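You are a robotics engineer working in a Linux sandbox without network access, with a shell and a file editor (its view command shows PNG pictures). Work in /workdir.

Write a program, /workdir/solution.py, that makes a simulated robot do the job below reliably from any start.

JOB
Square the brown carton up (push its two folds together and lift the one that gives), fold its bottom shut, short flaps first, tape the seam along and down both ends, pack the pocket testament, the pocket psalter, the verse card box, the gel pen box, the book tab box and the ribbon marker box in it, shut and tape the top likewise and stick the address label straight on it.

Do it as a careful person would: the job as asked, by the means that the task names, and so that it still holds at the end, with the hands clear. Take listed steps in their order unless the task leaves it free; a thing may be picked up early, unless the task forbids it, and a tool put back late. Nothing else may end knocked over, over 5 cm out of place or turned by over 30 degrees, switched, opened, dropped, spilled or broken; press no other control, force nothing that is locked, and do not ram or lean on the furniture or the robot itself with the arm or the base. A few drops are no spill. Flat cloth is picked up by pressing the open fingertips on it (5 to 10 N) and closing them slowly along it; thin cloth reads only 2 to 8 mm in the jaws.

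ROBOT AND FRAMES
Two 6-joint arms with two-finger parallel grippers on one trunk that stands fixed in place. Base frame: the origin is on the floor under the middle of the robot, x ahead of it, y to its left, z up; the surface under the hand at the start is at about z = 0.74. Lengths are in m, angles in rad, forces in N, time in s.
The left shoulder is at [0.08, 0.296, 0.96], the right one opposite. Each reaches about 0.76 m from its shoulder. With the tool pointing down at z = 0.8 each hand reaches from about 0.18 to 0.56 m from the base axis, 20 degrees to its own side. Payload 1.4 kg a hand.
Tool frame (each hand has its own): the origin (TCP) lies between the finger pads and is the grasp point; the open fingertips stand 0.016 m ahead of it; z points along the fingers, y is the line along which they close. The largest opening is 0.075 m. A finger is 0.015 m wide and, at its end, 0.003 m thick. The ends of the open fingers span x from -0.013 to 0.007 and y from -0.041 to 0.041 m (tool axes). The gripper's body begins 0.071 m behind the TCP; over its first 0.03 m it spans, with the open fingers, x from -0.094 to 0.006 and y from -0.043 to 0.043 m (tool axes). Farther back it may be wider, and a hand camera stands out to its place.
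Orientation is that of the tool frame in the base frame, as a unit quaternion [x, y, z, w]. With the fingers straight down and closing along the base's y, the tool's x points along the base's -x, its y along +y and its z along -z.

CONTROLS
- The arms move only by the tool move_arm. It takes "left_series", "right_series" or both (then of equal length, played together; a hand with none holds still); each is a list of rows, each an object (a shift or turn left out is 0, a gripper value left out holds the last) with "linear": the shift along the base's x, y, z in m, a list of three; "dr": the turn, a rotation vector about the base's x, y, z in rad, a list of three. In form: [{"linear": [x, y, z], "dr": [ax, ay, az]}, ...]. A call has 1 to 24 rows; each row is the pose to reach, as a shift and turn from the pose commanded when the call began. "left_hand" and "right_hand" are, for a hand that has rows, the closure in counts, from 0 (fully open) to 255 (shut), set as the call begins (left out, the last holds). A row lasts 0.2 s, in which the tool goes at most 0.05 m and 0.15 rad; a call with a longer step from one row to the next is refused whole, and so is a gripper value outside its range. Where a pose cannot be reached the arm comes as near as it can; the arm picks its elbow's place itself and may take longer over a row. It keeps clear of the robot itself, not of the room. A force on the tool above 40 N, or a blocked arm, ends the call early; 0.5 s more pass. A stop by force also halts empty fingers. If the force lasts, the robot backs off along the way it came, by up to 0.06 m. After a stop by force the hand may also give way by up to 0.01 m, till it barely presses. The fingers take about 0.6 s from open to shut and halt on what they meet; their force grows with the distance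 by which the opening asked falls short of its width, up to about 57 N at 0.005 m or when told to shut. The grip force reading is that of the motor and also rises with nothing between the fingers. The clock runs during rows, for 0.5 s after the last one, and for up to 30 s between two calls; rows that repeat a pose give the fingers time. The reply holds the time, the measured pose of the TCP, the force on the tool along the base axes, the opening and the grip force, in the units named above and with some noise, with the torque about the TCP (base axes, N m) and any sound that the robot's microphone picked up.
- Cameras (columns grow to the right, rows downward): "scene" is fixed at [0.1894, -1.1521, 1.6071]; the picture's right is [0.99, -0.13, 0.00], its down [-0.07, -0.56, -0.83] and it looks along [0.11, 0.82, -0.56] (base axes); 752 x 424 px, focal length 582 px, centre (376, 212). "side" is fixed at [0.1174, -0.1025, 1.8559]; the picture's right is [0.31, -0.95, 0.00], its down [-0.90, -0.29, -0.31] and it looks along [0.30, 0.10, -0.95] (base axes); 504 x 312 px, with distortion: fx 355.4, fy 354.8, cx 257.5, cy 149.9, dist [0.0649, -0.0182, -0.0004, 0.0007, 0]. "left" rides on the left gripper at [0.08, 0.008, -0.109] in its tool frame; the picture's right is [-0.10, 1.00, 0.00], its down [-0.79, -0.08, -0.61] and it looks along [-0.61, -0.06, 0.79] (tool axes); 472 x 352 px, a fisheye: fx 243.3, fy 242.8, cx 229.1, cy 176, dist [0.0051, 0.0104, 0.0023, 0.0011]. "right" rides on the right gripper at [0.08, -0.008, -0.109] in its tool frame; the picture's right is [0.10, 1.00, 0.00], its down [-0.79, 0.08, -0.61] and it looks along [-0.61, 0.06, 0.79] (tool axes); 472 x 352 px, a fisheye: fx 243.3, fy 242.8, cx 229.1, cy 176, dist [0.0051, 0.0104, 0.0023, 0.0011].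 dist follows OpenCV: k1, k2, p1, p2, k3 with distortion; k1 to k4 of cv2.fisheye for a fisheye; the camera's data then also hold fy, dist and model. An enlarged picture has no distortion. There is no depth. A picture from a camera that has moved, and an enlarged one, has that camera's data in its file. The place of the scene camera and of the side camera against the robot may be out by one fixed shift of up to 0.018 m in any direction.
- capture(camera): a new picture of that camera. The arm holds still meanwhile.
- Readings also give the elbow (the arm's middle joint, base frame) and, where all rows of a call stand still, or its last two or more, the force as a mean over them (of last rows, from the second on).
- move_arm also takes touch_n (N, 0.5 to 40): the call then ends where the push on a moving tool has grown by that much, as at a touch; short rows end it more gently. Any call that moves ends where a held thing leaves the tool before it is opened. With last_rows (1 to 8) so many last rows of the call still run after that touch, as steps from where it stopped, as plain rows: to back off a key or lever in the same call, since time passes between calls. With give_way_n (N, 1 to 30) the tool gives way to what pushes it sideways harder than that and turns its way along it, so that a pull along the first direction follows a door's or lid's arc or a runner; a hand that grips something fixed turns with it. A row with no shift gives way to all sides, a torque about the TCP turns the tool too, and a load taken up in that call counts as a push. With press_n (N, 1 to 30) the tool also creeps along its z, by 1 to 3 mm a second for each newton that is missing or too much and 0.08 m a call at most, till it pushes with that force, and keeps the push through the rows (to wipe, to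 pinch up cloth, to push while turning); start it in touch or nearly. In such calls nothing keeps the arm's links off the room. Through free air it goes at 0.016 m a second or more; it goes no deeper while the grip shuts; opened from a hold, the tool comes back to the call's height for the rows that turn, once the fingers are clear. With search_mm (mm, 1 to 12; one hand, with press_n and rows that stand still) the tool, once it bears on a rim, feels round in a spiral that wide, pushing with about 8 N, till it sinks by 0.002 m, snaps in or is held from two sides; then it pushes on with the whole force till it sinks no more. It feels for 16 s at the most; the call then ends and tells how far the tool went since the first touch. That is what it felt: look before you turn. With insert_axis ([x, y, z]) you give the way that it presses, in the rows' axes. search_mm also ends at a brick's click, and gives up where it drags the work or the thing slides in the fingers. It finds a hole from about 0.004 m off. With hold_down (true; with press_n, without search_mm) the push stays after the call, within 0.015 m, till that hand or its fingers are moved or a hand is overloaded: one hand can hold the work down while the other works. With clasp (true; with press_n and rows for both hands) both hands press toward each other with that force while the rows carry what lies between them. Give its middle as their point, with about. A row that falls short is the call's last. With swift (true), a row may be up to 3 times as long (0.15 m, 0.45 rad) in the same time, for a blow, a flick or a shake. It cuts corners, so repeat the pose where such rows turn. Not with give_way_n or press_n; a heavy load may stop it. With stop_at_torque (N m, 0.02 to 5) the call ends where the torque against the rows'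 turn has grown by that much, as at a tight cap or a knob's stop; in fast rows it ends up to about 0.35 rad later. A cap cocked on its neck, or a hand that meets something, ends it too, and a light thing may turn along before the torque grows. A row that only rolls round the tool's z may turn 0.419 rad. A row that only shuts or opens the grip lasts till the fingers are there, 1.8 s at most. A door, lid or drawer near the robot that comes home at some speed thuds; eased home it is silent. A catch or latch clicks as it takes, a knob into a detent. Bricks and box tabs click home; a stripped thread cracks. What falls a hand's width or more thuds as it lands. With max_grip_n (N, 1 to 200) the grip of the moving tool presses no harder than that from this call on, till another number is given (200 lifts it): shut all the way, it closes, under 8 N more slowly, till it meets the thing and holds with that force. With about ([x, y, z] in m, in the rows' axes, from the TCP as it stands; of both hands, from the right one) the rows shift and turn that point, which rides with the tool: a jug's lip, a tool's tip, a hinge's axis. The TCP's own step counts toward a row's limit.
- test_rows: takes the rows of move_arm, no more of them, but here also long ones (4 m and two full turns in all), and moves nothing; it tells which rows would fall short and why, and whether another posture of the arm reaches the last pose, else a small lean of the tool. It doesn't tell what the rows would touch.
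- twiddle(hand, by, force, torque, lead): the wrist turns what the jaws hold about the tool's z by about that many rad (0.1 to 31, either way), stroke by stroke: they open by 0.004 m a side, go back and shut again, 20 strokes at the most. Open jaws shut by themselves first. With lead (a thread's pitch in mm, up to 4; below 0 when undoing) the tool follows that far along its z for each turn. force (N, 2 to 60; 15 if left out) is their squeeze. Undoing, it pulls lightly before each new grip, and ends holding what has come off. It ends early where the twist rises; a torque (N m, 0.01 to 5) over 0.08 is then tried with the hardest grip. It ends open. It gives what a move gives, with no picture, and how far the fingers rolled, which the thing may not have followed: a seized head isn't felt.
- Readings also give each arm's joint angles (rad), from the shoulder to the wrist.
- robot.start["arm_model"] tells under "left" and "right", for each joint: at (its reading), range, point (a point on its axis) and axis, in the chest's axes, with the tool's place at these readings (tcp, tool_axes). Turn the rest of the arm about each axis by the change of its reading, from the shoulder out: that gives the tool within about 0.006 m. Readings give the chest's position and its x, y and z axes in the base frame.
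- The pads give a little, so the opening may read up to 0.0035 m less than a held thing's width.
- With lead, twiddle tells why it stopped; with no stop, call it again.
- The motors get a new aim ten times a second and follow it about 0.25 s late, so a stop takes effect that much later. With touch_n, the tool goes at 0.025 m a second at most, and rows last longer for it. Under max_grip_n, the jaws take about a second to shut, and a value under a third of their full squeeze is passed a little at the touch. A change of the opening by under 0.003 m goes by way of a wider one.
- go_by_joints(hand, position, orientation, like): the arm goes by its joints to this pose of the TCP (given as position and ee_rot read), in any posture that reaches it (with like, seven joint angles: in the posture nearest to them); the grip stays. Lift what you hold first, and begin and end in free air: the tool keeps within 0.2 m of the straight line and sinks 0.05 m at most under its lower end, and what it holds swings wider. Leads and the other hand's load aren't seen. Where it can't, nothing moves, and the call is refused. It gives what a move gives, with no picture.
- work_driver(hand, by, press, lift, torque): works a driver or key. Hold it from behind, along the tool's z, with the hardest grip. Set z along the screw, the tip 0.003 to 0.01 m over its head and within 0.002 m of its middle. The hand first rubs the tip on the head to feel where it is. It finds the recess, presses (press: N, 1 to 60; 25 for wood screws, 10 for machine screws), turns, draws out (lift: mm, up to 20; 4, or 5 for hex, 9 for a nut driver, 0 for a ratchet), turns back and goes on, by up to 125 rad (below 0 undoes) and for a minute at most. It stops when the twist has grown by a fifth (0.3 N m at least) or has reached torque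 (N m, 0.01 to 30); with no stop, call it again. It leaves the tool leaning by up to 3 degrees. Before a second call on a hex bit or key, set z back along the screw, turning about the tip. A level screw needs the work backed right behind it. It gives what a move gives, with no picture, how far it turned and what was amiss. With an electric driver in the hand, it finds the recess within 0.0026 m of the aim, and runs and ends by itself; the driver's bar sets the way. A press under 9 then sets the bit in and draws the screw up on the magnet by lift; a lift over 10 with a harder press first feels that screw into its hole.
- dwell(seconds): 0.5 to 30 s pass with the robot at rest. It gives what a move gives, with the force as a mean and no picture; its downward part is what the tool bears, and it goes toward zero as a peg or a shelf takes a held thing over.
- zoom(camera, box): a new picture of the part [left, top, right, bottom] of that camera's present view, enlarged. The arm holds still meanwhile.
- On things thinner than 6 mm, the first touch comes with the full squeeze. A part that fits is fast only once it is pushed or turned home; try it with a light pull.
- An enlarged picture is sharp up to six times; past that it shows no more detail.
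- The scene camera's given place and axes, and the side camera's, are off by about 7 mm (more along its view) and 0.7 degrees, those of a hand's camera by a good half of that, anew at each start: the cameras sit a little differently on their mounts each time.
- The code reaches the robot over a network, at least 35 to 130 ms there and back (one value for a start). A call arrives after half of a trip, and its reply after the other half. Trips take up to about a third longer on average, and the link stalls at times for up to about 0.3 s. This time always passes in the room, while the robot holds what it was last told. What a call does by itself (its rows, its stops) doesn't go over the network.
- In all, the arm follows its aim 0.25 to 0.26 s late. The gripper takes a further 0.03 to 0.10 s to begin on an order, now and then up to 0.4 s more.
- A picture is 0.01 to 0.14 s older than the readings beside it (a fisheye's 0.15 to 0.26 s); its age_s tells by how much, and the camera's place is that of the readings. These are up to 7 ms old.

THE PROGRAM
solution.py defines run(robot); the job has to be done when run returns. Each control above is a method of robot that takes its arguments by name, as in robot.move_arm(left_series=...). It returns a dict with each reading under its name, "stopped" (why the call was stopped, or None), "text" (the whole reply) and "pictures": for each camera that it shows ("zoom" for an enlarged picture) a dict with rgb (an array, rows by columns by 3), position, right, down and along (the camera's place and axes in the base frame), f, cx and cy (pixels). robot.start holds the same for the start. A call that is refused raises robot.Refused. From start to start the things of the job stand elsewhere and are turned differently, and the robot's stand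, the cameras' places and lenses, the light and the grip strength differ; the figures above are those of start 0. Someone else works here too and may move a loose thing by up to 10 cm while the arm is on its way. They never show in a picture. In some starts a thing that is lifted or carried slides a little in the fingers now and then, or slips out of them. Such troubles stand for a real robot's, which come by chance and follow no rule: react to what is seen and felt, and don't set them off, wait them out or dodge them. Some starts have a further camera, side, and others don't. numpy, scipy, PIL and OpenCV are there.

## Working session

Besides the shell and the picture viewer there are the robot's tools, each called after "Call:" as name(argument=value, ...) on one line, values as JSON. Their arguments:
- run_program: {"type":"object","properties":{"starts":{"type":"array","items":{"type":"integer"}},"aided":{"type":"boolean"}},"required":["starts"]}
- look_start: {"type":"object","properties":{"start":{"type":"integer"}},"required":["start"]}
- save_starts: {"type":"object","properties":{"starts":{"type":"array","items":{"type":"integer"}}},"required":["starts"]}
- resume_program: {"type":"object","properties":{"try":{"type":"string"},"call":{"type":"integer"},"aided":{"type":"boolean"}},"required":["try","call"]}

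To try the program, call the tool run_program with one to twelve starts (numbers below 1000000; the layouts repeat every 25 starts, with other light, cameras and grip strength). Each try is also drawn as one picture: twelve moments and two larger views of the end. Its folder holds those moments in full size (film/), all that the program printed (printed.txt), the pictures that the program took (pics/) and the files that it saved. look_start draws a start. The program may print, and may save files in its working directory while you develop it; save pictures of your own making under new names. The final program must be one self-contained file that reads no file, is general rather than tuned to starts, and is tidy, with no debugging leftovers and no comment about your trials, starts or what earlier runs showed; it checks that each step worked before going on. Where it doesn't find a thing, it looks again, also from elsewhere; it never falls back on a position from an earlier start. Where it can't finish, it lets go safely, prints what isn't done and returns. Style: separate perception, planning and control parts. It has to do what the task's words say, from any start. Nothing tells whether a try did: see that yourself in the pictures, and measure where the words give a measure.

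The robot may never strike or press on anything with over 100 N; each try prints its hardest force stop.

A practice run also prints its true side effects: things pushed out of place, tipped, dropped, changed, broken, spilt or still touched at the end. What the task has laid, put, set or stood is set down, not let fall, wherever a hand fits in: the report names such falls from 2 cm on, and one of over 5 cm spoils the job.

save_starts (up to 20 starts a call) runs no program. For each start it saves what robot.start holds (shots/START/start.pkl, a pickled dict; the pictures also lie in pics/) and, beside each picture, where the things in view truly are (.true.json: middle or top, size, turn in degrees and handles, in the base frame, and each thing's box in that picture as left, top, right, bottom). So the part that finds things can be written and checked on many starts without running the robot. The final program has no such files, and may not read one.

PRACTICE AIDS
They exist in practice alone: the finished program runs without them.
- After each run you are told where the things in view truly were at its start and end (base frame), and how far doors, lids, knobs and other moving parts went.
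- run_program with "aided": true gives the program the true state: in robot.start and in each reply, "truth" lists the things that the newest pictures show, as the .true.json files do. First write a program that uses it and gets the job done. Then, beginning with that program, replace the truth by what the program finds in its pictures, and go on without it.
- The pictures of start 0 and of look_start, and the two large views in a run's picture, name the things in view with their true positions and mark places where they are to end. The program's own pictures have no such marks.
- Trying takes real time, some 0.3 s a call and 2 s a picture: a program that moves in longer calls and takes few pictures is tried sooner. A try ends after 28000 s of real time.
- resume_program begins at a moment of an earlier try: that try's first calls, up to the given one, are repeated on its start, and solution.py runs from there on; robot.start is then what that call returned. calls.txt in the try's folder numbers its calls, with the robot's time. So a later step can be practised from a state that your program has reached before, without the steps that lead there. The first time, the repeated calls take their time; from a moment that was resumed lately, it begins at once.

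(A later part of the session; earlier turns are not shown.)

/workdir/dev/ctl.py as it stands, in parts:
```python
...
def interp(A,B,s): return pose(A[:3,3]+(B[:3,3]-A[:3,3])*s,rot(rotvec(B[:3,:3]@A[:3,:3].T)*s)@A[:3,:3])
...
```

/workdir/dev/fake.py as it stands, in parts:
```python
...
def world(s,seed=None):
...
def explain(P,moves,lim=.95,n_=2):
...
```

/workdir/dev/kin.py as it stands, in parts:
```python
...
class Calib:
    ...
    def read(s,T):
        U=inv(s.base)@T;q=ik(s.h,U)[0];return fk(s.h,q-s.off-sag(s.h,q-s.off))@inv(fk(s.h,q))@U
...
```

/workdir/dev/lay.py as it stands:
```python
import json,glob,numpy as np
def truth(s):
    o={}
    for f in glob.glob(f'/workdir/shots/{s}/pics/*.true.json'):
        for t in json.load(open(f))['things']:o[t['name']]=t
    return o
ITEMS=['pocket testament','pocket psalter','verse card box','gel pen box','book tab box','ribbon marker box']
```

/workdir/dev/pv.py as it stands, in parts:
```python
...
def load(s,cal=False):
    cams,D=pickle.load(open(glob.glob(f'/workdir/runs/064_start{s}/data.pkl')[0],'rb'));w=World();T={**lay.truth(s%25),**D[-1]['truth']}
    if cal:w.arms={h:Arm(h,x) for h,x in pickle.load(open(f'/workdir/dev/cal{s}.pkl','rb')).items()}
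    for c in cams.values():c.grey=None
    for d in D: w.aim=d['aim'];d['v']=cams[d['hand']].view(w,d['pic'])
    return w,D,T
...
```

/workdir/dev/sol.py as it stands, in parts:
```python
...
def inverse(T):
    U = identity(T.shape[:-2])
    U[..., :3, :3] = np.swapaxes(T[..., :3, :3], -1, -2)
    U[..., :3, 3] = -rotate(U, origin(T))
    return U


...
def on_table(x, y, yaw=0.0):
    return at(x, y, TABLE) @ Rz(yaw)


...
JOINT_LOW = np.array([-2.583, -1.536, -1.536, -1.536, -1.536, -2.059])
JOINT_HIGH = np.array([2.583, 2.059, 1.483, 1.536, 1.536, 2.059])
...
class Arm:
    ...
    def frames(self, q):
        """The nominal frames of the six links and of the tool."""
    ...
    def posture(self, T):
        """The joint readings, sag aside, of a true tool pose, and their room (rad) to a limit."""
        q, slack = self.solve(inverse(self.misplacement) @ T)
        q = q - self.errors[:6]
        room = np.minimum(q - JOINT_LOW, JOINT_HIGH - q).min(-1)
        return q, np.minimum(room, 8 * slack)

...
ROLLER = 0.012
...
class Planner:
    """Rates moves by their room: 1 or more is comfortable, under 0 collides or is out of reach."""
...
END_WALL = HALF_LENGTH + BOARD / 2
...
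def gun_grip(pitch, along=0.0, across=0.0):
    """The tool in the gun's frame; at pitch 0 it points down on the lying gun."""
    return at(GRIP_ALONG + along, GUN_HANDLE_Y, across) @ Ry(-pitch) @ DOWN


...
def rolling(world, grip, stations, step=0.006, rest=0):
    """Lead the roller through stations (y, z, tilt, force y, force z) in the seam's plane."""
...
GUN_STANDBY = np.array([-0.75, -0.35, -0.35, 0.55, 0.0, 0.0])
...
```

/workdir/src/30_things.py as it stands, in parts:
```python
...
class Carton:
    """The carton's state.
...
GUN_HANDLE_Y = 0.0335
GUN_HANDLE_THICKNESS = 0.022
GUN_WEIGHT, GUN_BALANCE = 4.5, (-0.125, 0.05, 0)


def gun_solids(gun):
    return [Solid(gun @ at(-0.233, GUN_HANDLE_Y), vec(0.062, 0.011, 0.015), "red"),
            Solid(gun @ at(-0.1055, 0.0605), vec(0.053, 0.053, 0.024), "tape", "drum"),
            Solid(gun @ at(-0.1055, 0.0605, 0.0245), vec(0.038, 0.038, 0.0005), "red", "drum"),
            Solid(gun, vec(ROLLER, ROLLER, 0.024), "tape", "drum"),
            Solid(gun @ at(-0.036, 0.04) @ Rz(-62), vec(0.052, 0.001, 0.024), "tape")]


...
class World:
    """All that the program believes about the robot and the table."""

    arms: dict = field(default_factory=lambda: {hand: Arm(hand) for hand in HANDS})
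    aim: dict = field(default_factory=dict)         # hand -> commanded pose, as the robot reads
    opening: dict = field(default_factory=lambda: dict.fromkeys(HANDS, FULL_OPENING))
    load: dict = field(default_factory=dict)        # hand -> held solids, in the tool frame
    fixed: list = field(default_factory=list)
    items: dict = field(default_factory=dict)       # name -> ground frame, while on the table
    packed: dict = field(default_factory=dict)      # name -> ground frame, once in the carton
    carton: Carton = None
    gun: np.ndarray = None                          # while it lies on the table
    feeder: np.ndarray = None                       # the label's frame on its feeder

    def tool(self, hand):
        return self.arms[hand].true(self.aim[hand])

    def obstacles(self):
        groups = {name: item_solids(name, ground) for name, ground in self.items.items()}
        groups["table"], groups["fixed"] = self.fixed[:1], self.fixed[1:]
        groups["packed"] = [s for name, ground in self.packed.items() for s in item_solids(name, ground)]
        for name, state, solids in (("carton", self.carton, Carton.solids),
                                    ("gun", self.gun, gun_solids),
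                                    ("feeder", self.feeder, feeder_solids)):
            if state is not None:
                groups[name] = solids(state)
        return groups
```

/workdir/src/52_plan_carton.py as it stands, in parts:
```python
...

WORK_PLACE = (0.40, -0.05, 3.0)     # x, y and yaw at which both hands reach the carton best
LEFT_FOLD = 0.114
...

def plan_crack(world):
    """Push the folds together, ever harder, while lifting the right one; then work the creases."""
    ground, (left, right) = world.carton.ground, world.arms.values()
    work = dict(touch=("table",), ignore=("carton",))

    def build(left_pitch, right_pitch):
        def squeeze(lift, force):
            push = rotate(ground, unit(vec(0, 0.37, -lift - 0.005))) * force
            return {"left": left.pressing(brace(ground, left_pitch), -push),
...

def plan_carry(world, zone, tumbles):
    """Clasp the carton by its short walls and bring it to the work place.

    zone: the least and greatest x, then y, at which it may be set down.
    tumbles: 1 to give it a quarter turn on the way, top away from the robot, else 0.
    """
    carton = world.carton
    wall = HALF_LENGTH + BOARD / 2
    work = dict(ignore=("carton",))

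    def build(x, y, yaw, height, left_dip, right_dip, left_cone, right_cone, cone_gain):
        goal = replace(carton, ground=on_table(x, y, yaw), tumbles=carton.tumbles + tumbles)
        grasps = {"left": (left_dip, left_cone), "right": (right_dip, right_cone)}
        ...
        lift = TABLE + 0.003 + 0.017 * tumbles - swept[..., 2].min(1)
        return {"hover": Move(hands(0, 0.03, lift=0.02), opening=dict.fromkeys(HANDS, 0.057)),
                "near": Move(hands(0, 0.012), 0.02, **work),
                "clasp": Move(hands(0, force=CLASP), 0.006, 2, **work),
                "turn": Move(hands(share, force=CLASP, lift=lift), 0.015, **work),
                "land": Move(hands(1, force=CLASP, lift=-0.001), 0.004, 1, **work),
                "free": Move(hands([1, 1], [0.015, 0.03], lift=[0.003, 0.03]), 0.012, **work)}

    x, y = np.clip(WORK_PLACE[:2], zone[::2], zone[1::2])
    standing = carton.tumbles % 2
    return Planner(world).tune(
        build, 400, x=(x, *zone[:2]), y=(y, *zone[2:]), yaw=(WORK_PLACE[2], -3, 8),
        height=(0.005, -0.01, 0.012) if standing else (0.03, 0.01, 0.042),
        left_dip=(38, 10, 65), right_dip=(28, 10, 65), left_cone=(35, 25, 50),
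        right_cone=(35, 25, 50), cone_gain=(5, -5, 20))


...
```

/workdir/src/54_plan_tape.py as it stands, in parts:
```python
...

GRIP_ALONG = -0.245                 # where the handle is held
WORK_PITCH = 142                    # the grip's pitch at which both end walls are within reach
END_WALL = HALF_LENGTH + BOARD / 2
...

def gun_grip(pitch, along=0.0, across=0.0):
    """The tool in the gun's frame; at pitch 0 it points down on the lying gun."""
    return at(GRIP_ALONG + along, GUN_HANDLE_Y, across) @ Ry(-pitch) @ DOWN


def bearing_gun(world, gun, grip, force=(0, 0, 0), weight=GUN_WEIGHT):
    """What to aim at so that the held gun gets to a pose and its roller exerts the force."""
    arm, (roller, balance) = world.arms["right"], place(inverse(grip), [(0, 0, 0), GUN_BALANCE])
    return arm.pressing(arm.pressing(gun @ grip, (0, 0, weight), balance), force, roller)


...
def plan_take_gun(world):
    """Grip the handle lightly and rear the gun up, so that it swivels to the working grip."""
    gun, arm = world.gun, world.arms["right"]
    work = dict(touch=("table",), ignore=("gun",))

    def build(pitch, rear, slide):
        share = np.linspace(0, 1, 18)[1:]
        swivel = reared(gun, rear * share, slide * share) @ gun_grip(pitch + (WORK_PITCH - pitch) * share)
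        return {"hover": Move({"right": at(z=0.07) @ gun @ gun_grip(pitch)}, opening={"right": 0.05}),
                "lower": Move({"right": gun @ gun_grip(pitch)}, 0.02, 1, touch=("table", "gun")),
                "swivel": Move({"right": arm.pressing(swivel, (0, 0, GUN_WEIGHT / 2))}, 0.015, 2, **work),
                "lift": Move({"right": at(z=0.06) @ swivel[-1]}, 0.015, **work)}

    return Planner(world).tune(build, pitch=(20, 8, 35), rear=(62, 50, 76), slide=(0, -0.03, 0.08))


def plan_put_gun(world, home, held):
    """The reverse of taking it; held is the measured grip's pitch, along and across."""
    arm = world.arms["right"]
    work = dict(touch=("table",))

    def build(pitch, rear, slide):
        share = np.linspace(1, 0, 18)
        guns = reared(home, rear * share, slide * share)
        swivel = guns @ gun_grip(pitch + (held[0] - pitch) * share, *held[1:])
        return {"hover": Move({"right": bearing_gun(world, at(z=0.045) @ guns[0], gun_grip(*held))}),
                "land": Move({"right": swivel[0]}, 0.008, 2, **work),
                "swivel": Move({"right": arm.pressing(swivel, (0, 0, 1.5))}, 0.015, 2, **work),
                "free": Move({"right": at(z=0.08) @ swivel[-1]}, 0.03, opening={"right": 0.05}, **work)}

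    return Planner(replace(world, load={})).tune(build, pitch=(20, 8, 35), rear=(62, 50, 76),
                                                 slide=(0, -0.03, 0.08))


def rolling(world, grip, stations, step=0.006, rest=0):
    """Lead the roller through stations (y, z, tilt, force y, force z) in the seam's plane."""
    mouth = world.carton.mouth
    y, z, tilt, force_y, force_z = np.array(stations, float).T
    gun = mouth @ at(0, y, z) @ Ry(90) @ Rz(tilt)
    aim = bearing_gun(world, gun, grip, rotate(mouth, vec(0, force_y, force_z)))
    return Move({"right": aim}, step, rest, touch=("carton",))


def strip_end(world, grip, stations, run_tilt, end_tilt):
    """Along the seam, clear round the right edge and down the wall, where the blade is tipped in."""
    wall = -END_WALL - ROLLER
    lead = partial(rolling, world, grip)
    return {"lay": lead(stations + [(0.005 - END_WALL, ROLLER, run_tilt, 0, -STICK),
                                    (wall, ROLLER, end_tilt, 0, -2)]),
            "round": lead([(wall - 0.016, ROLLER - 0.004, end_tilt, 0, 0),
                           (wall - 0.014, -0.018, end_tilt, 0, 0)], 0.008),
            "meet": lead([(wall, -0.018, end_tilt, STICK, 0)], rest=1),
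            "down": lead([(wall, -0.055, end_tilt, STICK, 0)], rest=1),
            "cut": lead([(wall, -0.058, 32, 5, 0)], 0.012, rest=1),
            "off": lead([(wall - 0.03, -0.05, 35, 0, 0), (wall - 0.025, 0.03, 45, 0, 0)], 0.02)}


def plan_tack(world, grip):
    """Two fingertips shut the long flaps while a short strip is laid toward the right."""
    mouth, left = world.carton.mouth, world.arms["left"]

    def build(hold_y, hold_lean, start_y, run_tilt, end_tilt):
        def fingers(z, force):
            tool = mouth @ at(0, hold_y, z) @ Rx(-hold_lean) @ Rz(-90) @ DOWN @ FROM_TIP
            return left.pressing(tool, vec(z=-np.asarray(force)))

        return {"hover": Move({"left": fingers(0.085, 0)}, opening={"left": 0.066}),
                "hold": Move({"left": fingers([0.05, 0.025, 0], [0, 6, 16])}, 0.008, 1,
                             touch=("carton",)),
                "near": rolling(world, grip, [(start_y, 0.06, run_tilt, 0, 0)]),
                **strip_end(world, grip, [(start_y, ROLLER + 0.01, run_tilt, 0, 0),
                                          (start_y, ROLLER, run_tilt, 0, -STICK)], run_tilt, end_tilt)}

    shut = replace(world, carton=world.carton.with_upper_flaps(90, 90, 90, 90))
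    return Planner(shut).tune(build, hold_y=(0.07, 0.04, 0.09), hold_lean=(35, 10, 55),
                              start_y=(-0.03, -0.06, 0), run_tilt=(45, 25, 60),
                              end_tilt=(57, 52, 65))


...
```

```bash
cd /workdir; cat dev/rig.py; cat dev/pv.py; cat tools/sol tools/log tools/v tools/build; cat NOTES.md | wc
```

```text
"""dev wrapper: call counting, snapshots, logging, truth-backed perception"""
import sys;sys.path.insert(0,'/workdir/dev')
import sol,pickle,glob,time,traceback
from sol import *
from fake import explain,fmt
class Proxy:
    def __init__(s,robot,n=0):
        s.r=robot;s.n=n;s.start=robot.start;s.Refused=robot.Refused;s.truth={};s.seen={};s.note(robot.start)
        if 'left_position' not in s.start: s.start=s.dwell(seconds=.5)
    def note(s,r):
        if r.get('truth'): s.seen={t['name']:t for t in r['truth']};s.truth.update(s.seen)
    def __getattr__(s,k):
        def f(**kw):
            r=getattr(s.r,k)(**kw);s.n+=1;s.note(r);return r
        return f
    def state(s,only=None):
        o=[]
        for n,t in sorted(s.seen.items()):
            if 'now' in t:
                if min(abs(t['now']),abs(t['now']-90))>2.5 and 'back wall' not in n and 'right wall' not in n:o.append(''.join(a[0] for a in n.split()[2:4])+f"={t['now']:.0f}")
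            elif n in('brown carton',only) or (n=='red tape gun' and JOB[0].held is None):o.append(f"{n.split()[-1]}{t['centre']} y{t['yaw']} t{t['tilt']}")
        return ' '.join(o)
NAMES={};OPT=dict(shots=(),verbose=True)
_tune=Planner.tune
def tune(self,build,*a,**k):
    t=time.time();p=_tune(self,build,*a,**k);n=build.__qualname__.split('.')[0][5:]
    for key,m in p.moves.items(): m.label=f'{n}.{key}'
    if (p.room<.9 or (n!='look' and OPT['verbose'])) and not (n=='pick' and (a==(0,) or p.room<-1)): print(f' plan {n} {p.room:.2f} {time.time()-t:.1f}s',fmt(p.values),explain(self,p.moves,min(.9,p.room+.1)))
    return p
Planner.tune=tune
def roller(c):
    j=JOB[0]
    if j.held is None:return ' TIP'+''.join(str(np.round(place(inverse(j.world.carton.mouth),[c.tip(h)])[0]*1e3).astype(int)) for h in HANDS) if OPT.get('tips') else ''
    G=c.tool('right')@inverse(gun_grip(*j.held));M=inverse(j.world.carton.mouth)@G;t=c.robot.seen.get('red tape gun')
    return f" ROLL{np.round(origin(M)*1e3).astype(int)} t{np.degrees(np.arctan2(M[1,0],-M[2,0])):.0f}"+(f" d{np.round((t['centre']-origin(G@at(-.1415,.0505)))*1e3).astype(int)}" if t else '')
_play=Control.play
def play(self,*moves,**o):
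    heard=[]
    for m in moves:
        lab=getattr(m,'label',None);self.ROWS=OPT.get('trace',{}).get(lab,24)
        try:_play(self,m,**o)
        finally:
            heard+=self.heard
            if (lab or o or self.heard) and OPT['verbose']:
                s=''
                for h in m.paths:
                    e=origin(self.tool(h))-origin(path(m.paths[h])[-1]);s+=f" {h[0]}:e{np.round(e*1e3).astype(int)} F{np.round(self.reply[h+'_ft_force']).astype(int)}"+(f" w={self.width(h)}" if o else '')
                print(f"  #{self.robot.n} {self.reply['time']:.0f}s {lab}{s}{roller(self)}",''.join(h[0] for h in self.heard).upper(),'|',self.robot.state(OPT.get('item')))
            self.heard=heard
        if lab in OPT['shots']: JOB[0].shot(lab)
        if lab in OPT.get('side_shots',()): JOB[0].shot(lab,cam='side')
Control.play=play
_of=Move.of
def of(m,h):
    n=_of(m,h)
    if hasattr(m,'label'):n.label=m.label
    return n
Move.of=of
_send=Control.send
def send(self,rows,o):
    _send(self,rows,o)
    if self.ROWS<24:
        print('     .',*[f"{h[0]}:e{np.round((origin(self.reading(h))-origin(rows[h][-1]))*1e3).astype(int)} F{np.round(self.reply[h+'_ft_force']).astype(int)}" for h in rows],roller(self),''.join(h[0] for h in self.heard).upper(),self.robot.state(OPT.get('item')))
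        if OPT.get('film'):JOB[0].shot('t')
Control.send=send
JOB=[None]
class Dev(Job):
    k=0
    def shot(s,name,X=None,r=.25,cam=None):
        cam=cam or OPT.get('cam','scene');R=s.control.robot
        if cam=='side' and 'side' not in OPT: OPT['side']=R.capture(camera='side')['pictures']['side']
        p=s.scene_data if cam=='scene' else OPT['side'];H,W=p['rgb'].shape[:2];X=origin(s.world.carton.mouth) if X is None else X
        c=(X-p['position'])@np.c_[p['right'],p['down'],p['along']];u=np.array([p['cx'],p['cy']])+p['f']*c[:2]/c[2];r=r*p['f']/c[2]
        z=R.zoom(camera=cam,box=[int(max(0,u[0]-r)),int(max(0,u[1]-r*.8)),int(min(W-1,u[0]+r)),int(min(H-1,u[1]+r*.8))])['pictures']['zoom']
        s.k+=1;cv2.imwrite(f'v{s.k:02d}_{name}.png',z['rgb'][:,:,::-1]);return z
class Aided(Dev):
    def keep(s,name,cams):
        R=s.control.robot;P={c:(s.shot(name,origin(s.world.carton.middle),cam=c) if c=='scene' else R.capture(camera=c)['pictures'][c]) for c in cams}
        pickle.dump((P,R.truth,s.world,s.control.reply),open(f'look_{R.n:03d}_{name}.pkl','wb'))
    def survey(s):
        w=s.world;t=s.control.robot.truth;c=t['brown carton']
        w.arms={h:Arm(h,x) for h,x in pickle.load(open(f'/workdir/dev/cal{s.start}.pkl','rb')).items()}
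        w.carton=Carton(on_table(*c['centre'][:2],c['yaw']+90));w.fixed=fixed_solids(w.carton)
        w.items={n:on_table(*t[n]['centre'][:2],t[n]['yaw']+90) for n in ITEMS}
        l=t['address label'];w.feeder=shift(l['centre'])@Rz(l['yaw']+90)
        x,y,_=origin(w.carton.ground);s.zone=(x-.06,x+.05,y-.12,y-.01)
        w.gun=at(l['centre'][0]+.1415,l['centre'][1]+.14-.0505,.769);s.find_gun();s.gun_home=w.gun
    def find_gun(s):
        w=s.world;R=s.control.robot;R.truth.pop('red tape gun',None)
        for tilt,sw in((20,0),(30,30),(30,-30)):
            s.begin(plan_look(w,'right',origin(w.gun@at(-.14,.05)),.33,tilt,sw));s.control.wait(.5);s.keep('gun',['right'])
            if 'red tape gun' in R.truth:break
        t=R.truth['red tape gun'];w.gun=shift(t['centre'])@Rz(t['yaw'])@at(.1415,-.0505)
    def find_carton(s,c):
        R=s.control.robot;s.control.wait(.5);s.keep('carton',['left','right','scene']);t=R.truth['brown carton'];yaw=(t['yaw']+180)%180-90
        g=on_table(*t['centre'][:2],yaw)@at([0,1,0,-1][c.tumbles]*HALF_WIDTH)
        s.world.carton=replace(c,ground=g,wall=R.truth['brown carton left wall']['now']);print('  carton',origin(g)[:2],yaw,'off',((origin(g)-origin(c.ground))[:2]*1e3).round(),round(yaw-heading(c.ground)),R.state())
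    def find_item(s,n):
        w=s.world;OPT['item']=n;s.begin(plan_look(w,'left',origin(w.items[n]),.3,25));s.control.wait(.5);s.keep('item',['left'])
        t=s.control.robot.truth[n];w.items[n]=on_table(*t['centre'][:2],t['yaw']+90)
    def pack(s,n):
        g=s.world.items[n]
        try:Dev.pack(s,n)
        except Setback as e:
            print('  Setback',e);s.control.release('left',.07);s.world.items[n]=g;Dev.pack(s,n)
    def find_label(s):
        w=s.world;s.begin(plan_look(w,'right',origin(w.feeder),.25,20));s.control.wait(.5);s.keep('label',['right'])
    def measure_grip(s):
        R=s.control.robot;w=s.world;T=s.control.tool('right');R.truth.pop('red tape gun',None)
        s.shot('grip',origin(T@inverse(gun_grip(*s.held))@at(-.14,.05)))
        if 'red tape gun' not in R.truth: s.keep('grip',['left','right'])
        if 'red tape gun' not in R.truth: print('  no gun truth');return
        t=R.truth['red tape gun']
        def res(x):
            G=T@inverse(at(0,x[3])@gun_grip(*x[:3]))
            return np.r_[(origin(G@at(-.1415,.0505))-t['centre'])/.001,(np.degrees(np.arccos(abs(G[2,2])))-t['tilt'])/.4,((heading(G)-t['yaw']+180)%360-180)*np.hypot(*G[:2,0])/.3,np.array(x[1:])/[.01,.01,.001]]
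        r=least_squares(res,[*s.held,0],x_scale=[1,.001,.001,.001]);print('  grip',r.x,r.fun.round(1));s.held=tuple(r.x[:3]);w.load['right']=gun_solids(inverse(gun_grip(*s.held)))
def run(robot,cls,start=None,src=None,step=0,upto=99,**opt):
    OPT.update(opt);R=Proxy(robot);sys.stdout=open('log.txt','w',buffering=1)
    job=JOB[0]=cls(R);job.start=start
    if src:
        n,truth,st=pickle.load(open(glob.glob(f'/workdir/runs/{src:03d}_start{start}*/snap{step:02d}.pkl')[0],'rb'))
        R.n+=n;R.truth={**truth,**R.truth};job.world.__dict__.update(st.pop('world').__dict__);job.__dict__.update(st);job.k=0
    else: job.scene_data=robot.start['pictures']['scene']
    S=job.steps()
    for i in range(step,len(S)+1):
        pickle.dump((R.n,R.truth,{k:v for k,v in job.__dict__.items() if k not in('control','eyes')}),open(f'snap{i:02d}.pkl','wb'))
        print(f'== step {i} call {R.n}',S[i][0] if i<len(S) else 'end')
        if i>upto or i==len(S):
            if OPT.get('end'):job.shot('end',cam=OPT['end'])
            break
        try:S[i][1]()
        except Exception: print('FAIL',[f'{f.name}:{f.lineno}' for f in traceback.extract_tb(sys.exc_info()[2])][1:],repr(sys.exc_info()[1]));job.shot('fail');break
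    return job
class Collect(Dev):
    def steps(s):return[('c',s.survey)]
    def snap(s,name,h,X,r,*look):
        s.begin(plan_look(s.world,h,X,*look));s.control.wait(.5);R=s.control.robot
        p=R.zoom(camera=h,box=s.cams[h].box(s.world,X,r))['pictures']['zoom'];s.D.append(dict(name=name,hand=h,pic=p,aim=dict(s.world.aim),truth=dict(R.truth),X=X));pickle.dump((s.cams,s.D),open('data.pkl','wb'))
    def survey(s):
        w=s.world;R=s.control.robot;s.cams={h:Camera(R.start,h) for h in HANDS};s.D=[]
        w.fixed=fixed_solids(Carton(on_table(.36,.03)));w.fixed[0]=w.fixed[0]._replace(pose=at(z=.06)@w.fixed[0].pose)
        s.snap('wide','right',vec(.42,-.3,TABLE),.4,.4,20);s.snap('wide','left',vec(.45,.2,TABLE),.4,.4,20)
        c=R.truth['brown carton'];C=Carton(on_table(*c['centre'][:2],c['yaw']+90));w.fixed[1]=fixed_solids(C)[1];X=origin(C.ground@at(y=-HALF_WIDTH))
        for h in('right','left'):
            for d,t,sw,r in CALIBRATION_LOOKS:s.snap('cal',h,X,.27,d,t,sw*SIDE[h],r*SIDE[h])
            if h=='right':
                s.snap('gun',h,X+(0,-.28,0),.25,.33,20)
                if 'address label' in R.truth:s.snap('label',h,np.array(R.truth['address label']['centre']),.14,.27,20)
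        s.snap('items',h,vec(.33,.28,TABLE),.3,.38,10);s.snap('items',h,vec(.58,.28,TABLE),.3,.38,35)
        for n in list(ITEMS)[int(X[0]*1e3)%3::3]:
            if n in R.truth:s.snap(n,h,np.array(R.truth[n]['centre']),.15,.3,25)
        s.D=None
"""offline perception helpers"""
from fake import *
import glob
STARTS=(28,8,9,11,41,23)
def load(s,cal=False):
    cams,D=pickle.load(open(glob.glob(f'/workdir/runs/064_start{s}/data.pkl')[0],'rb'));w=World();T={**lay.truth(s%25),**D[-1]['truth']}
    if cal:w.arms={h:Arm(h,x) for h,x in pickle.load(open(f'/workdir/dev/cal{s}.pkl','rb')).items()}
    for c in cams.values():c.grey=None
    for d in D: w.aim=d['aim'];d['v']=cams[d['hand']].view(w,d['pic'])
    return w,D,T
def tile(ims,n,size=None):
    ims=[cv2.resize(i,(size,size),interpolation=cv2.INTER_AREA) if size else i for i in ims];ims+=[ims[0]*0]*(-len(ims)%n)
    cv2.imwrite('/workdir/view/a.png',np.vstack([np.hstack(ims[i:i+n]) for i in range(0,len(ims),n)]))
def draw(v,solids=(),colour=None,pts=()):
    im=np.clip(v.rgb[:,:,::-1],0,255).astype(np.uint8).copy()
    for m,c in([(v.shade(colour),(255,255,0))] if colour else [])+[(v.clear,(255,0,255)),(v.mask(solids),(0,255,0))]:
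        cv2.drawContours(im,cv2.findContours((m>.5).astype(np.uint8),cv2.RETR_LIST,cv2.CHAIN_APPROX_NONE)[0],-1,c,1)
    for p in pts:cv2.circle(im,tuple(np.round(p).astype(int)),1,(0,0,255),-1)
    return im
#!/bin/bash
# sol 'args': writes a dev solution.py and rebuilds
/workdir/tools/build; printf "import sys; sys.path.insert(0,'/workdir/dev')\nimport rig\ndef run(robot): rig.run(robot,$1)\n" > /workdir/solution.py
#!/bin/bash
# log [pattern] [run]: the dev log of the last (or given) run
d=${2:+$(ls -d /workdir/runs/${2}_*)}; d=${d:-$(ls -d /workdir/runs/* | sort -V | tail -1)}
grep -E "${1:-.}" $d/log.txt | sed 's/  */ /g; s/\[ /[/g; s/, /,/g' | cut -c1-${W:-170}
#!/bin/bash
# v cols width [glob] [run] : montage of the pictures saved by a run
d=${4:+$(ls -d /workdir/runs/${4}_*)}; d=${d:-$(ls -d /workdir/runs/* | sort -V | tail -1)}
python3 /workdir/tools/mont.py a $1 $2 $(eval ls $d/${3:-v*}.png)
#!/bin/bash
# build [out]: joins src/*.py into one file
out=${1:-/workdir/dev/sol.py}; first=1; : > $out.tmp
for f in /workdir/src/*.py; do [ $first = 1 ] || printf '\n\n' >> $out.tmp; first=0; cat $f >> $out.tmp; done; mv $out.tmp $out
     51    1593    9371
```

```bash
cd /workdir; cat dev/fake.py; cat /tmp/a.py; ls runs | tail -30 | tr '\n' ' '; ls runs/*/look_*.pkl | wc -l; df -h /workdir | tail -1
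```

```text
"""worlds built from the saved truth, for offline planning"""
import sys;sys.path.insert(0,'/workdir/dev')
from sol import *
import lay,pickle,time
np.set_printoptions(precision=3,suppress=True,linewidth=200)
PARKQ={'left':np.array([.3,-.4,.2,1.2,0,0]),'right':np.array([-.3,-.4,.2,1.2,0,0])}
def world(s,seed=None):
    t=lay.truth(s);w=World();c=t['brown carton']
    if seed is not None:
        r=np.random.default_rng(seed);w.arms={h:Arm(h,r.normal(0,.8,18)*Arm.ERROR_SPREAD) for h in HANDS}
    w.carton=Carton(on_table(*c['centre'][:2],c['yaw']+90));w.fixed=fixed_solids(w.carton)
    w.items={n:on_table(*t[n]['centre'][:2],t[n]['yaw']+90) for n in ITEMS}
    l=t['address label'];w.feeder=shift(l['centre'])@Rz(l['yaw']+90)
    w.gun=at(l['centre'][0]+.1415,l['centre'][1]+.14-.0505,.769)
    for h in HANDS:w.aim[h]=w.arms[h].frames(PARKQ[h])[-1]
    return w
def explain(P,moves,lim=.95,n_=2):
    tools,opening=dict(P.tools),dict(P.world.opening);o=[]
    for n,m in moves.items():
        opening.update(m.opening);r=P.rooms(m,tools,opening)
        names=[h[0]+'.'+k for h in HANDS if h in m.paths for k in('joint','free','work','self')]+['arms']
        for k,a in zip(names,r):
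            if a.min()<lim:
                x=''
                if 'joint' in k: h='left' if k[0]=='l' else 'right';x=np.degrees(P.world.arms[h].posture(path(m.paths[h])[a.argmin()])[0]).round().astype(int)
                o.append(f'{n}:{k}[{a.argmin()}]={a.min():.2f}{x}')
        tools.update({h:path(p)[-1] for h,p in m.paths.items()})
    return ' '.join(o[:n_])
def fmt(v): return ' '.join(f'{k}={x:.3g}' for k,x in v.items())
from pv import *
ims=[];C={}
def err(A,B,m=360):return '%d,%d,%d'%(*((origin(A)-origin(B))[:2]*1e3).round(),round((heading(A)-heading(B)+m/2)%m-m/2))
for s in STARTS:
    w,D,T=load(s,1);t=T['red tape gun'];gun=shift(t['centre'])@Rz(t['yaw'])@at(.1415,-.0505);l=T['address label'];L=shift(l['centre'])@Rz(l['yaw']+90)
    V=lambda n:[d['v'] for d in D if d['name']==n];t0=time.time()
    g,q=locate(V('gun'),gun_solids,at(.05,-.07)@gun,.15,40);o=[f'gun {err(g,gun)} {q:.2f}']
    l,q=locate(V('gun'),label_solids,search(V('gun'),lambda p:label_solids(p)+feeder_solids(p),at(.05,-.03)@L,.15,30),.012,6);o+=[f'lab {err(l,L)} {q:.2f}']
    l,q=locate(V('label'),label_solids,search(V('label'),lambda p:label_solids(p)+feeder_solids(p),at(.05,-.03)@L,.15,30),.012,6);o+=[f'{err(l,L)} {q:.2f}']
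    S=gun_solids(g)+label_solids(l)
    for n in ITEMS:
        G=on_table(*T[n]['centre'][:2],T[n]['yaw']+90);g,q=locate(V('items'),partial(item_solids,n),on_table(.48,.28),.3,90);o+=[f'|{n.split()[-2][:3]} {err(g,G,180)} {q:.2f}']
        if V(n):g,q=locate(V(n),partial(item_solids,n),g,.12,90);o+=[f'({err(g,G,180)} {q:.2f})']
        S+=item_solids(n,g)
    print(s,*o,round(time.time()-t0))
    if s in(28,41):ims+=[draw(v,S,c) for v,c in zip(V('label')+V('items'),('white','maroon','orange'))]
tile(ims,3,400)
040_start10 041_start10 042_start10 043_start10 044_start10 045_start10 046_start10 047_start10 048_start10 049_start10 050_start10 051_start10 052_start10 053_start10 054_start10 055_start10 056_start10 057_start10 058_start10 059_start10 060_start10 061_start10 062_start4 063_start4 064_start11 064_start23 064_start28 064_start41 064_start8 064_start9 54
/dev/vda        252G  2.6G   79G   4% /
```

View /workdir/start0/pics/000_scene.png

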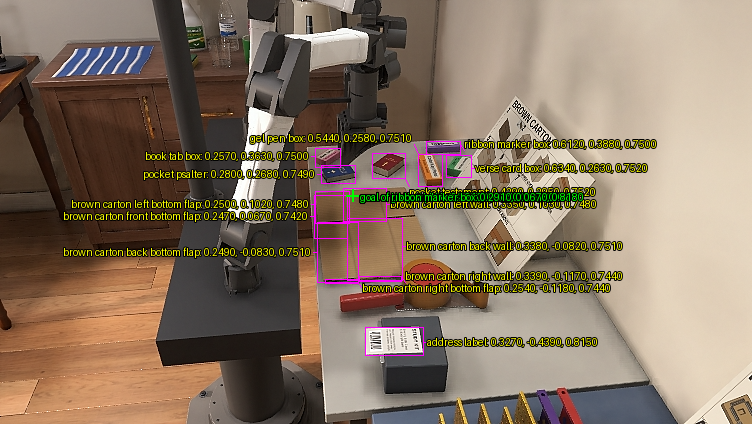

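```bash
cd /workdir; tools/bak pre_job >/dev/null; cat > /tmp/f.py <<'E'
from fake import *
w=world(10);wall=END_WALL+ROLLER
def room(w,x,y,yaw,p,t):
    w.carton=Carton(on_table(x,y,yaw),t,90);g=gun_grip(p)
    st=[(wall+.02,-.048,12,0,0),(wall,-.048,12,-6,0),(wall,0,12,-3.5,0),(wall+.02,.035,22,0,0),(-wall-.016,.008,55,0,0),(-wall,-.055,55,9,0),(-wall,-.058,32,5,0),(-wall-.03,-.05,35,0,0),(-wall-.025,.03,45,0,0)]
    q,r=w.arms['right'].posture(rolling(w,g,st).paths['right']);i=r.argmin()
    j=np.minimum(q[i]-JOINT_LOW,JOINT_HIGH-q[i]).argmin()
    return np.degrees(r.min()),i,j+1
for y in(-.12,-.05,.025):
  for yaw in(0,8,16):
    o=[]
    for x in(.34,.40,.46):
        o+=['|']+['%3d(%d.J%d)'%min(room(w,x,y,yaw,p,t) for t in(1,3)) for p in(130,140,150,160)]
    print('%.2f %2d'%(y,yaw),*o)
E
tools/py /tmp/f.py
```

```text
-0.12  0 | -15(4.J4)   4(4.J4)   7(5.J5)   9(5.J5) |  -4(8.J4)  10(5.J5)  12(5.J5)  18(5.J5) | -11(2.J4)   3(2.J4)  18(5.J5)  25(5.J5)
-0.12  8 | -24(4.J4)  -1(4.J4)   7(5.J5)   8(5.J5) | -25(8.J4)  10(5.J5)  10(5.J5)  15(5.J5) | -18(4.J4)   5(8.J4)  14(5.J5)  21(5.J5)
-0.12 16 | -44(4.J4) -12(4.J4)   6(5.J5)   7(5.J5) | -33(4.J4) -13(8.J4)   8(5.J5)  12(5.J5) | -36(8.J4) -15(8.J4)   8(8.J5)  16(5.J5)
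-0.05  0 | -10(2.J4)   4(2.J4)  13(5.J5)  11(5.J3) | -15(2.J4)  -2(2.J4)  11(2.J4)  19(5.J3) | -26(2.J4) -12(2.J4)   2(2.J4)  17(2.J5)
-0.05  8 |  -8(2.J4)  11(5.J5)  12(5.J5)  18(5.J5) |  -9(2.J4)   4(2.J4)  17(5.J5)  25(5.J5) | -21(2.J4)  -5(2.J4)  10(2.J4)  26(2.J5)
-0.05 16 |  -9(4.J4)  10(5.J5)  10(5.J5)  16(5.J5) | -17(8.J4)  10(2.J4)  14(5.J5)  21(5.J5) | -20(8.J4)   0(2.J4)  17(2.J4)  24(5.J5)
0.03  0 | -27(2.J4) -17(2.J4)  -6(2.J4)   2(5.J3) | -35(2.J4) -23(2.J4) -11(2.J4)   2(2.J3) | -46(2.J4) -33(2.J4) -19(2.J3)  -4(2.J3)
0.03  8 | -21(2.J4)  -9(2.J4)   3(2.J4)  12(5.J3) | -29(2.J4) -15(2.J4)  -1(2.J3)  13(2.J5) | -39(2.J4) -25(2.J3) -10(2.J3)   5(2.J3)
0.03 16 | -15(2.J4)  -1(2.J4)  12(2.J4)  24(5.J3) | -23(2.J4)  -8(2.J4)   6(2.J4)  22(2.J5) | -33(2.J4) -18(2.J3)  -1(2.J3)  14(2.J5)
```

```bash
cd /workdir; cat > /tmp/f.py <<'E'
from fake import *
import re
w=world(10);w.items={};w.gun=None;w.feeder=None;w.fixed=w.fixed[:1]
for x,y,yaw in((.33,-.1,2),(.33,-.05,5),(.40,-.05,5),(.46,-.05,8),(.35,.025,14),(.45,.025,16)):
  for p in(140,150,160):
    o=[]
    for t in(1,3):
        w.carton=Carton(on_table(x,y,yaw),t,90,(90,)*4,(90*(t==3),)*4);g=gun_grip(p);w.load['right']=gun_solids(inverse(g))
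        w.aim['right']=w.arms['right'].frames(GUN_STANDBY)[-1]
        for f in(plan_tack,plan_strip):
            P=f(w,g);o.append(re.sub(r'\[[^\]]*\]','',explain(Planner(w),P.moves,min(.5,P.room+.01),1)) or 'ok')
    print(x,y,yaw,p,*o,flush=True)
E
time tools/py /tmp/f.py
```

```text
0.33 -0.1 2 140 ok crest:arms=0.19 ok hold:l.free=-0.77
0.33 -0.1 2 150 ok crest:arms=0.08 ok hold:l.free=-0.77
0.33 -0.1 2 160 ok near:arms=-0.13 ok hold:l.free=-0.77
0.33 -0.05 5 140 ok crest:arms=0.19 ok hold:l.free=-0.83
0.33 -0.05 5 150 ok crest:arms=0.07 ok hold:l.free=-0.83
0.33 -0.05 5 160 ok near:arms=-0.12 ok hold:l.free=-0.84
0.4 -0.05 5 140 ok crest:r.joint=0.23 ok crest:arms=0.34
0.4 -0.05 5 150 ok crest:arms=0.37 ok crest:arms=0.33
0.4 -0.05 5 160 ok crest:arms=0.39 ok crest:arms=0.37
0.46 -0.05 8 140 ok crest:r.joint=-1.16 ok ok
0.46 -0.05 8 150 ok ok ok ok
0.46 -0.05 8 160 ok ok ok set:arms=0.50
0.35 0.025 14 140 ok crest:r.joint=-0.84 ok near:arms=-0.49
0.35 0.025 14 150 ok near:arms=0.08 ok near:arms=-0.29
0.35 0.025 14 160 ok near:arms=-0.11 ok near:arms=-0.32
0.45 0.025 16 140 ok crest:r.joint=-2.98 ok crest:arms=0.34
0.45 0.025 16 150 ok crest:r.joint=-0.15 ok crest:arms=0.30
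0.45 0.025 16 160 ok crest:arms=0.34 ok crest:arms=0.33
real	2m42.963s
user	2m42.756s
sys	0m0.091s
```

```bash
cd /workdir
python3 - <<'E'
import re
def sub(f,a,b,n=1):
    s=open('src/'+f).read();assert a in s,(f,a);open('src/'+f,'w').write(s.replace(a,b) if n==0 else s.replace(a,b,n))
sub('30_things.py','''    gun: np.ndarray = None                          # while it lies on the table
''','''    zone: tuple = None                              # least and greatest x, then y, for the carton
    gun: np.ndarray = None                          # while it lies on the table
    gun_home: np.ndarray = None
    hold: np.ndarray = None                         # the arguments of gun_grip, while it is held
''')
sub('30_things.py','''GUN_WEIGHT, GUN_BALANCE = 4.5, (-0.125, 0.05, 0)
''','''GUN_WEIGHT, GUN_BALANCE = 4.5, (-0.125, 0.05, 0)
GRIP_ALONG = -0.245                 # where the handle is held


def gun_grip(pitch, along=0.0, across=0.0):
    """The tool in the gun's frame; at pitch 0 it points down on the lying gun."""
    return at(GRIP_ALONG + along, GUN_HANDLE_Y, across) @ Ry(-pitch) @ DOWN
''')
sub('54_plan_tape.py','''GRIP_ALONG = -0.245                 # where the handle is held
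WORK_PITCH = 142 ''','''WORK_PITCH = 155 ''')
sub('54_plan_tape.py','''def gun_grip(pitch, along=0.0, across=0.0):
    """The tool in the gun's frame; at pitch 0 it points down on the lying gun."""
    return at(GRIP_ALONG + along, GUN_HANDLE_Y, across) @ Ry(-pitch) @ DOWN


''','')
sub('54_plan_tape.py','''def plan_put_gun(world, home, held):
    """The reverse of taking it; held is the measured grip's pitch, along and across."""
    arm = world.arms["right"]
''','''def plan_put_gun(world):
    """The reverse of taking it."""
    arm, home, held = world.arms["right"], world.gun_home, world.hold
''')
sub('54_plan_tape.py','rear=(62, 50, 76)','rear=(66, 55, 78)',0)
sub('54_plan_tape.py','rolling(world, grip, ','rolling(world, ',0)
sub('54_plan_tape.py','rolling, world, grip','rolling, world')
sub('54_plan_tape.py','strip_end(world, grip, ','strip_end(world, ',0)
sub('54_plan_tape.py','(world, grip):','(world):',0)
sub('54_plan_tape.py','aim = bearing_gun(world, gun, grip,','aim = bearing_gun(world, gun, gun_grip(*world.hold),')
sub('52_plan_carton.py','WORK_PLACE = (0.40, -0.05, 3.0)     # x, y and yaw at which both hands reach the carton best','WORK_PLACE = (0.41, -0.05)          # where both hands reach the carton best')
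sub('52_plan_carton.py','def plan_carry(world, zone, tumbles):','''def work_place(world):
    """The x, y and yaw for the carton, such that the tape gun reaches both its end walls."""
    x, y = np.clip(WORK_PLACE, world.zone[::2], world.zone[1::2])
    return x, y, np.interp(y, [-0.12, -0.05, 0.03], [1, 4, 13])


def plan_carry(world, tumbles):''')
sub('52_plan_carton.py','''    zone: the least and greatest x, then y, at which it may be set down.
''','')
sub('52_plan_carton.py','''    x, y = np.clip(WORK_PLACE[:2], zone[::2], zone[1::2])
''','''    x, y, yaw = work_place(world)
''')
sub('52_plan_carton.py','x=(x, *zone[:2]), y=(y, *zone[2:]), yaw=(WORK_PLACE[2], -3, 8),','x=(x, *world.zone[:2]), y=(y, *world.zone[2:]), yaw=(yaw, yaw - 5, yaw + 5),')
E
cat > /tmp/sub.py <<'E'
def sub(f,a,b,n=1):
    f=f if '/' in f else '/workdir/src/'+f
    s=open(f).read();assert a in s,(f,a);open(f,'w').write(s.replace(a,b) if n==0 else s.replace(a,b,n))
E
cp /tmp/sub.py tools/sub.py; ls dev/*.py | tr '\n' ' '; grep -l "plan_label" dev/*.py; sed -n 78,130p src/54_plan_tape.py | grep -n "rolling\|strip_end" 
```

```text
dev/ctl.py dev/dry.py dev/fake.py dev/feas.py dev/kin.py dev/lay.py dev/pv.py dev/rig.py dev/sol.py dev/steps.py dev/t1.py dev/t10.py dev/t11.py dev/t12.py dev/t13.py dev/t14.py dev/t19.py dev/t2.py dev/t20.py dev/t3.py dev/t4.py dev/t5.py dev/t6.py dev/t7.py dev/t8.py dev/t9.py dev/vis.py dev/feas.py
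dev/sol.py
14:                "near": rolling(world, [(start_y, 0.06, run_tilt, 0, 0)]),
15:                **strip_end(world, [(start_y, ROLLER + 0.01, run_tilt, 0, 0),
39:                "near": rolling(world, [(0, 0.05, run_tilt, 0, 0),
42:                "set": rolling(world, [(wall, -0.048, start_tilt, -6, 0)], rest=2),
43:                "up": rolling(world, [(wall, -0.012, start_tilt, -6, 0)]),
44:                "crest": rolling(world, [(wall, 0, start_tilt, -3.5, 0),
47:                **strip_end(world, stations, run_tilt, end_tilt)}
```

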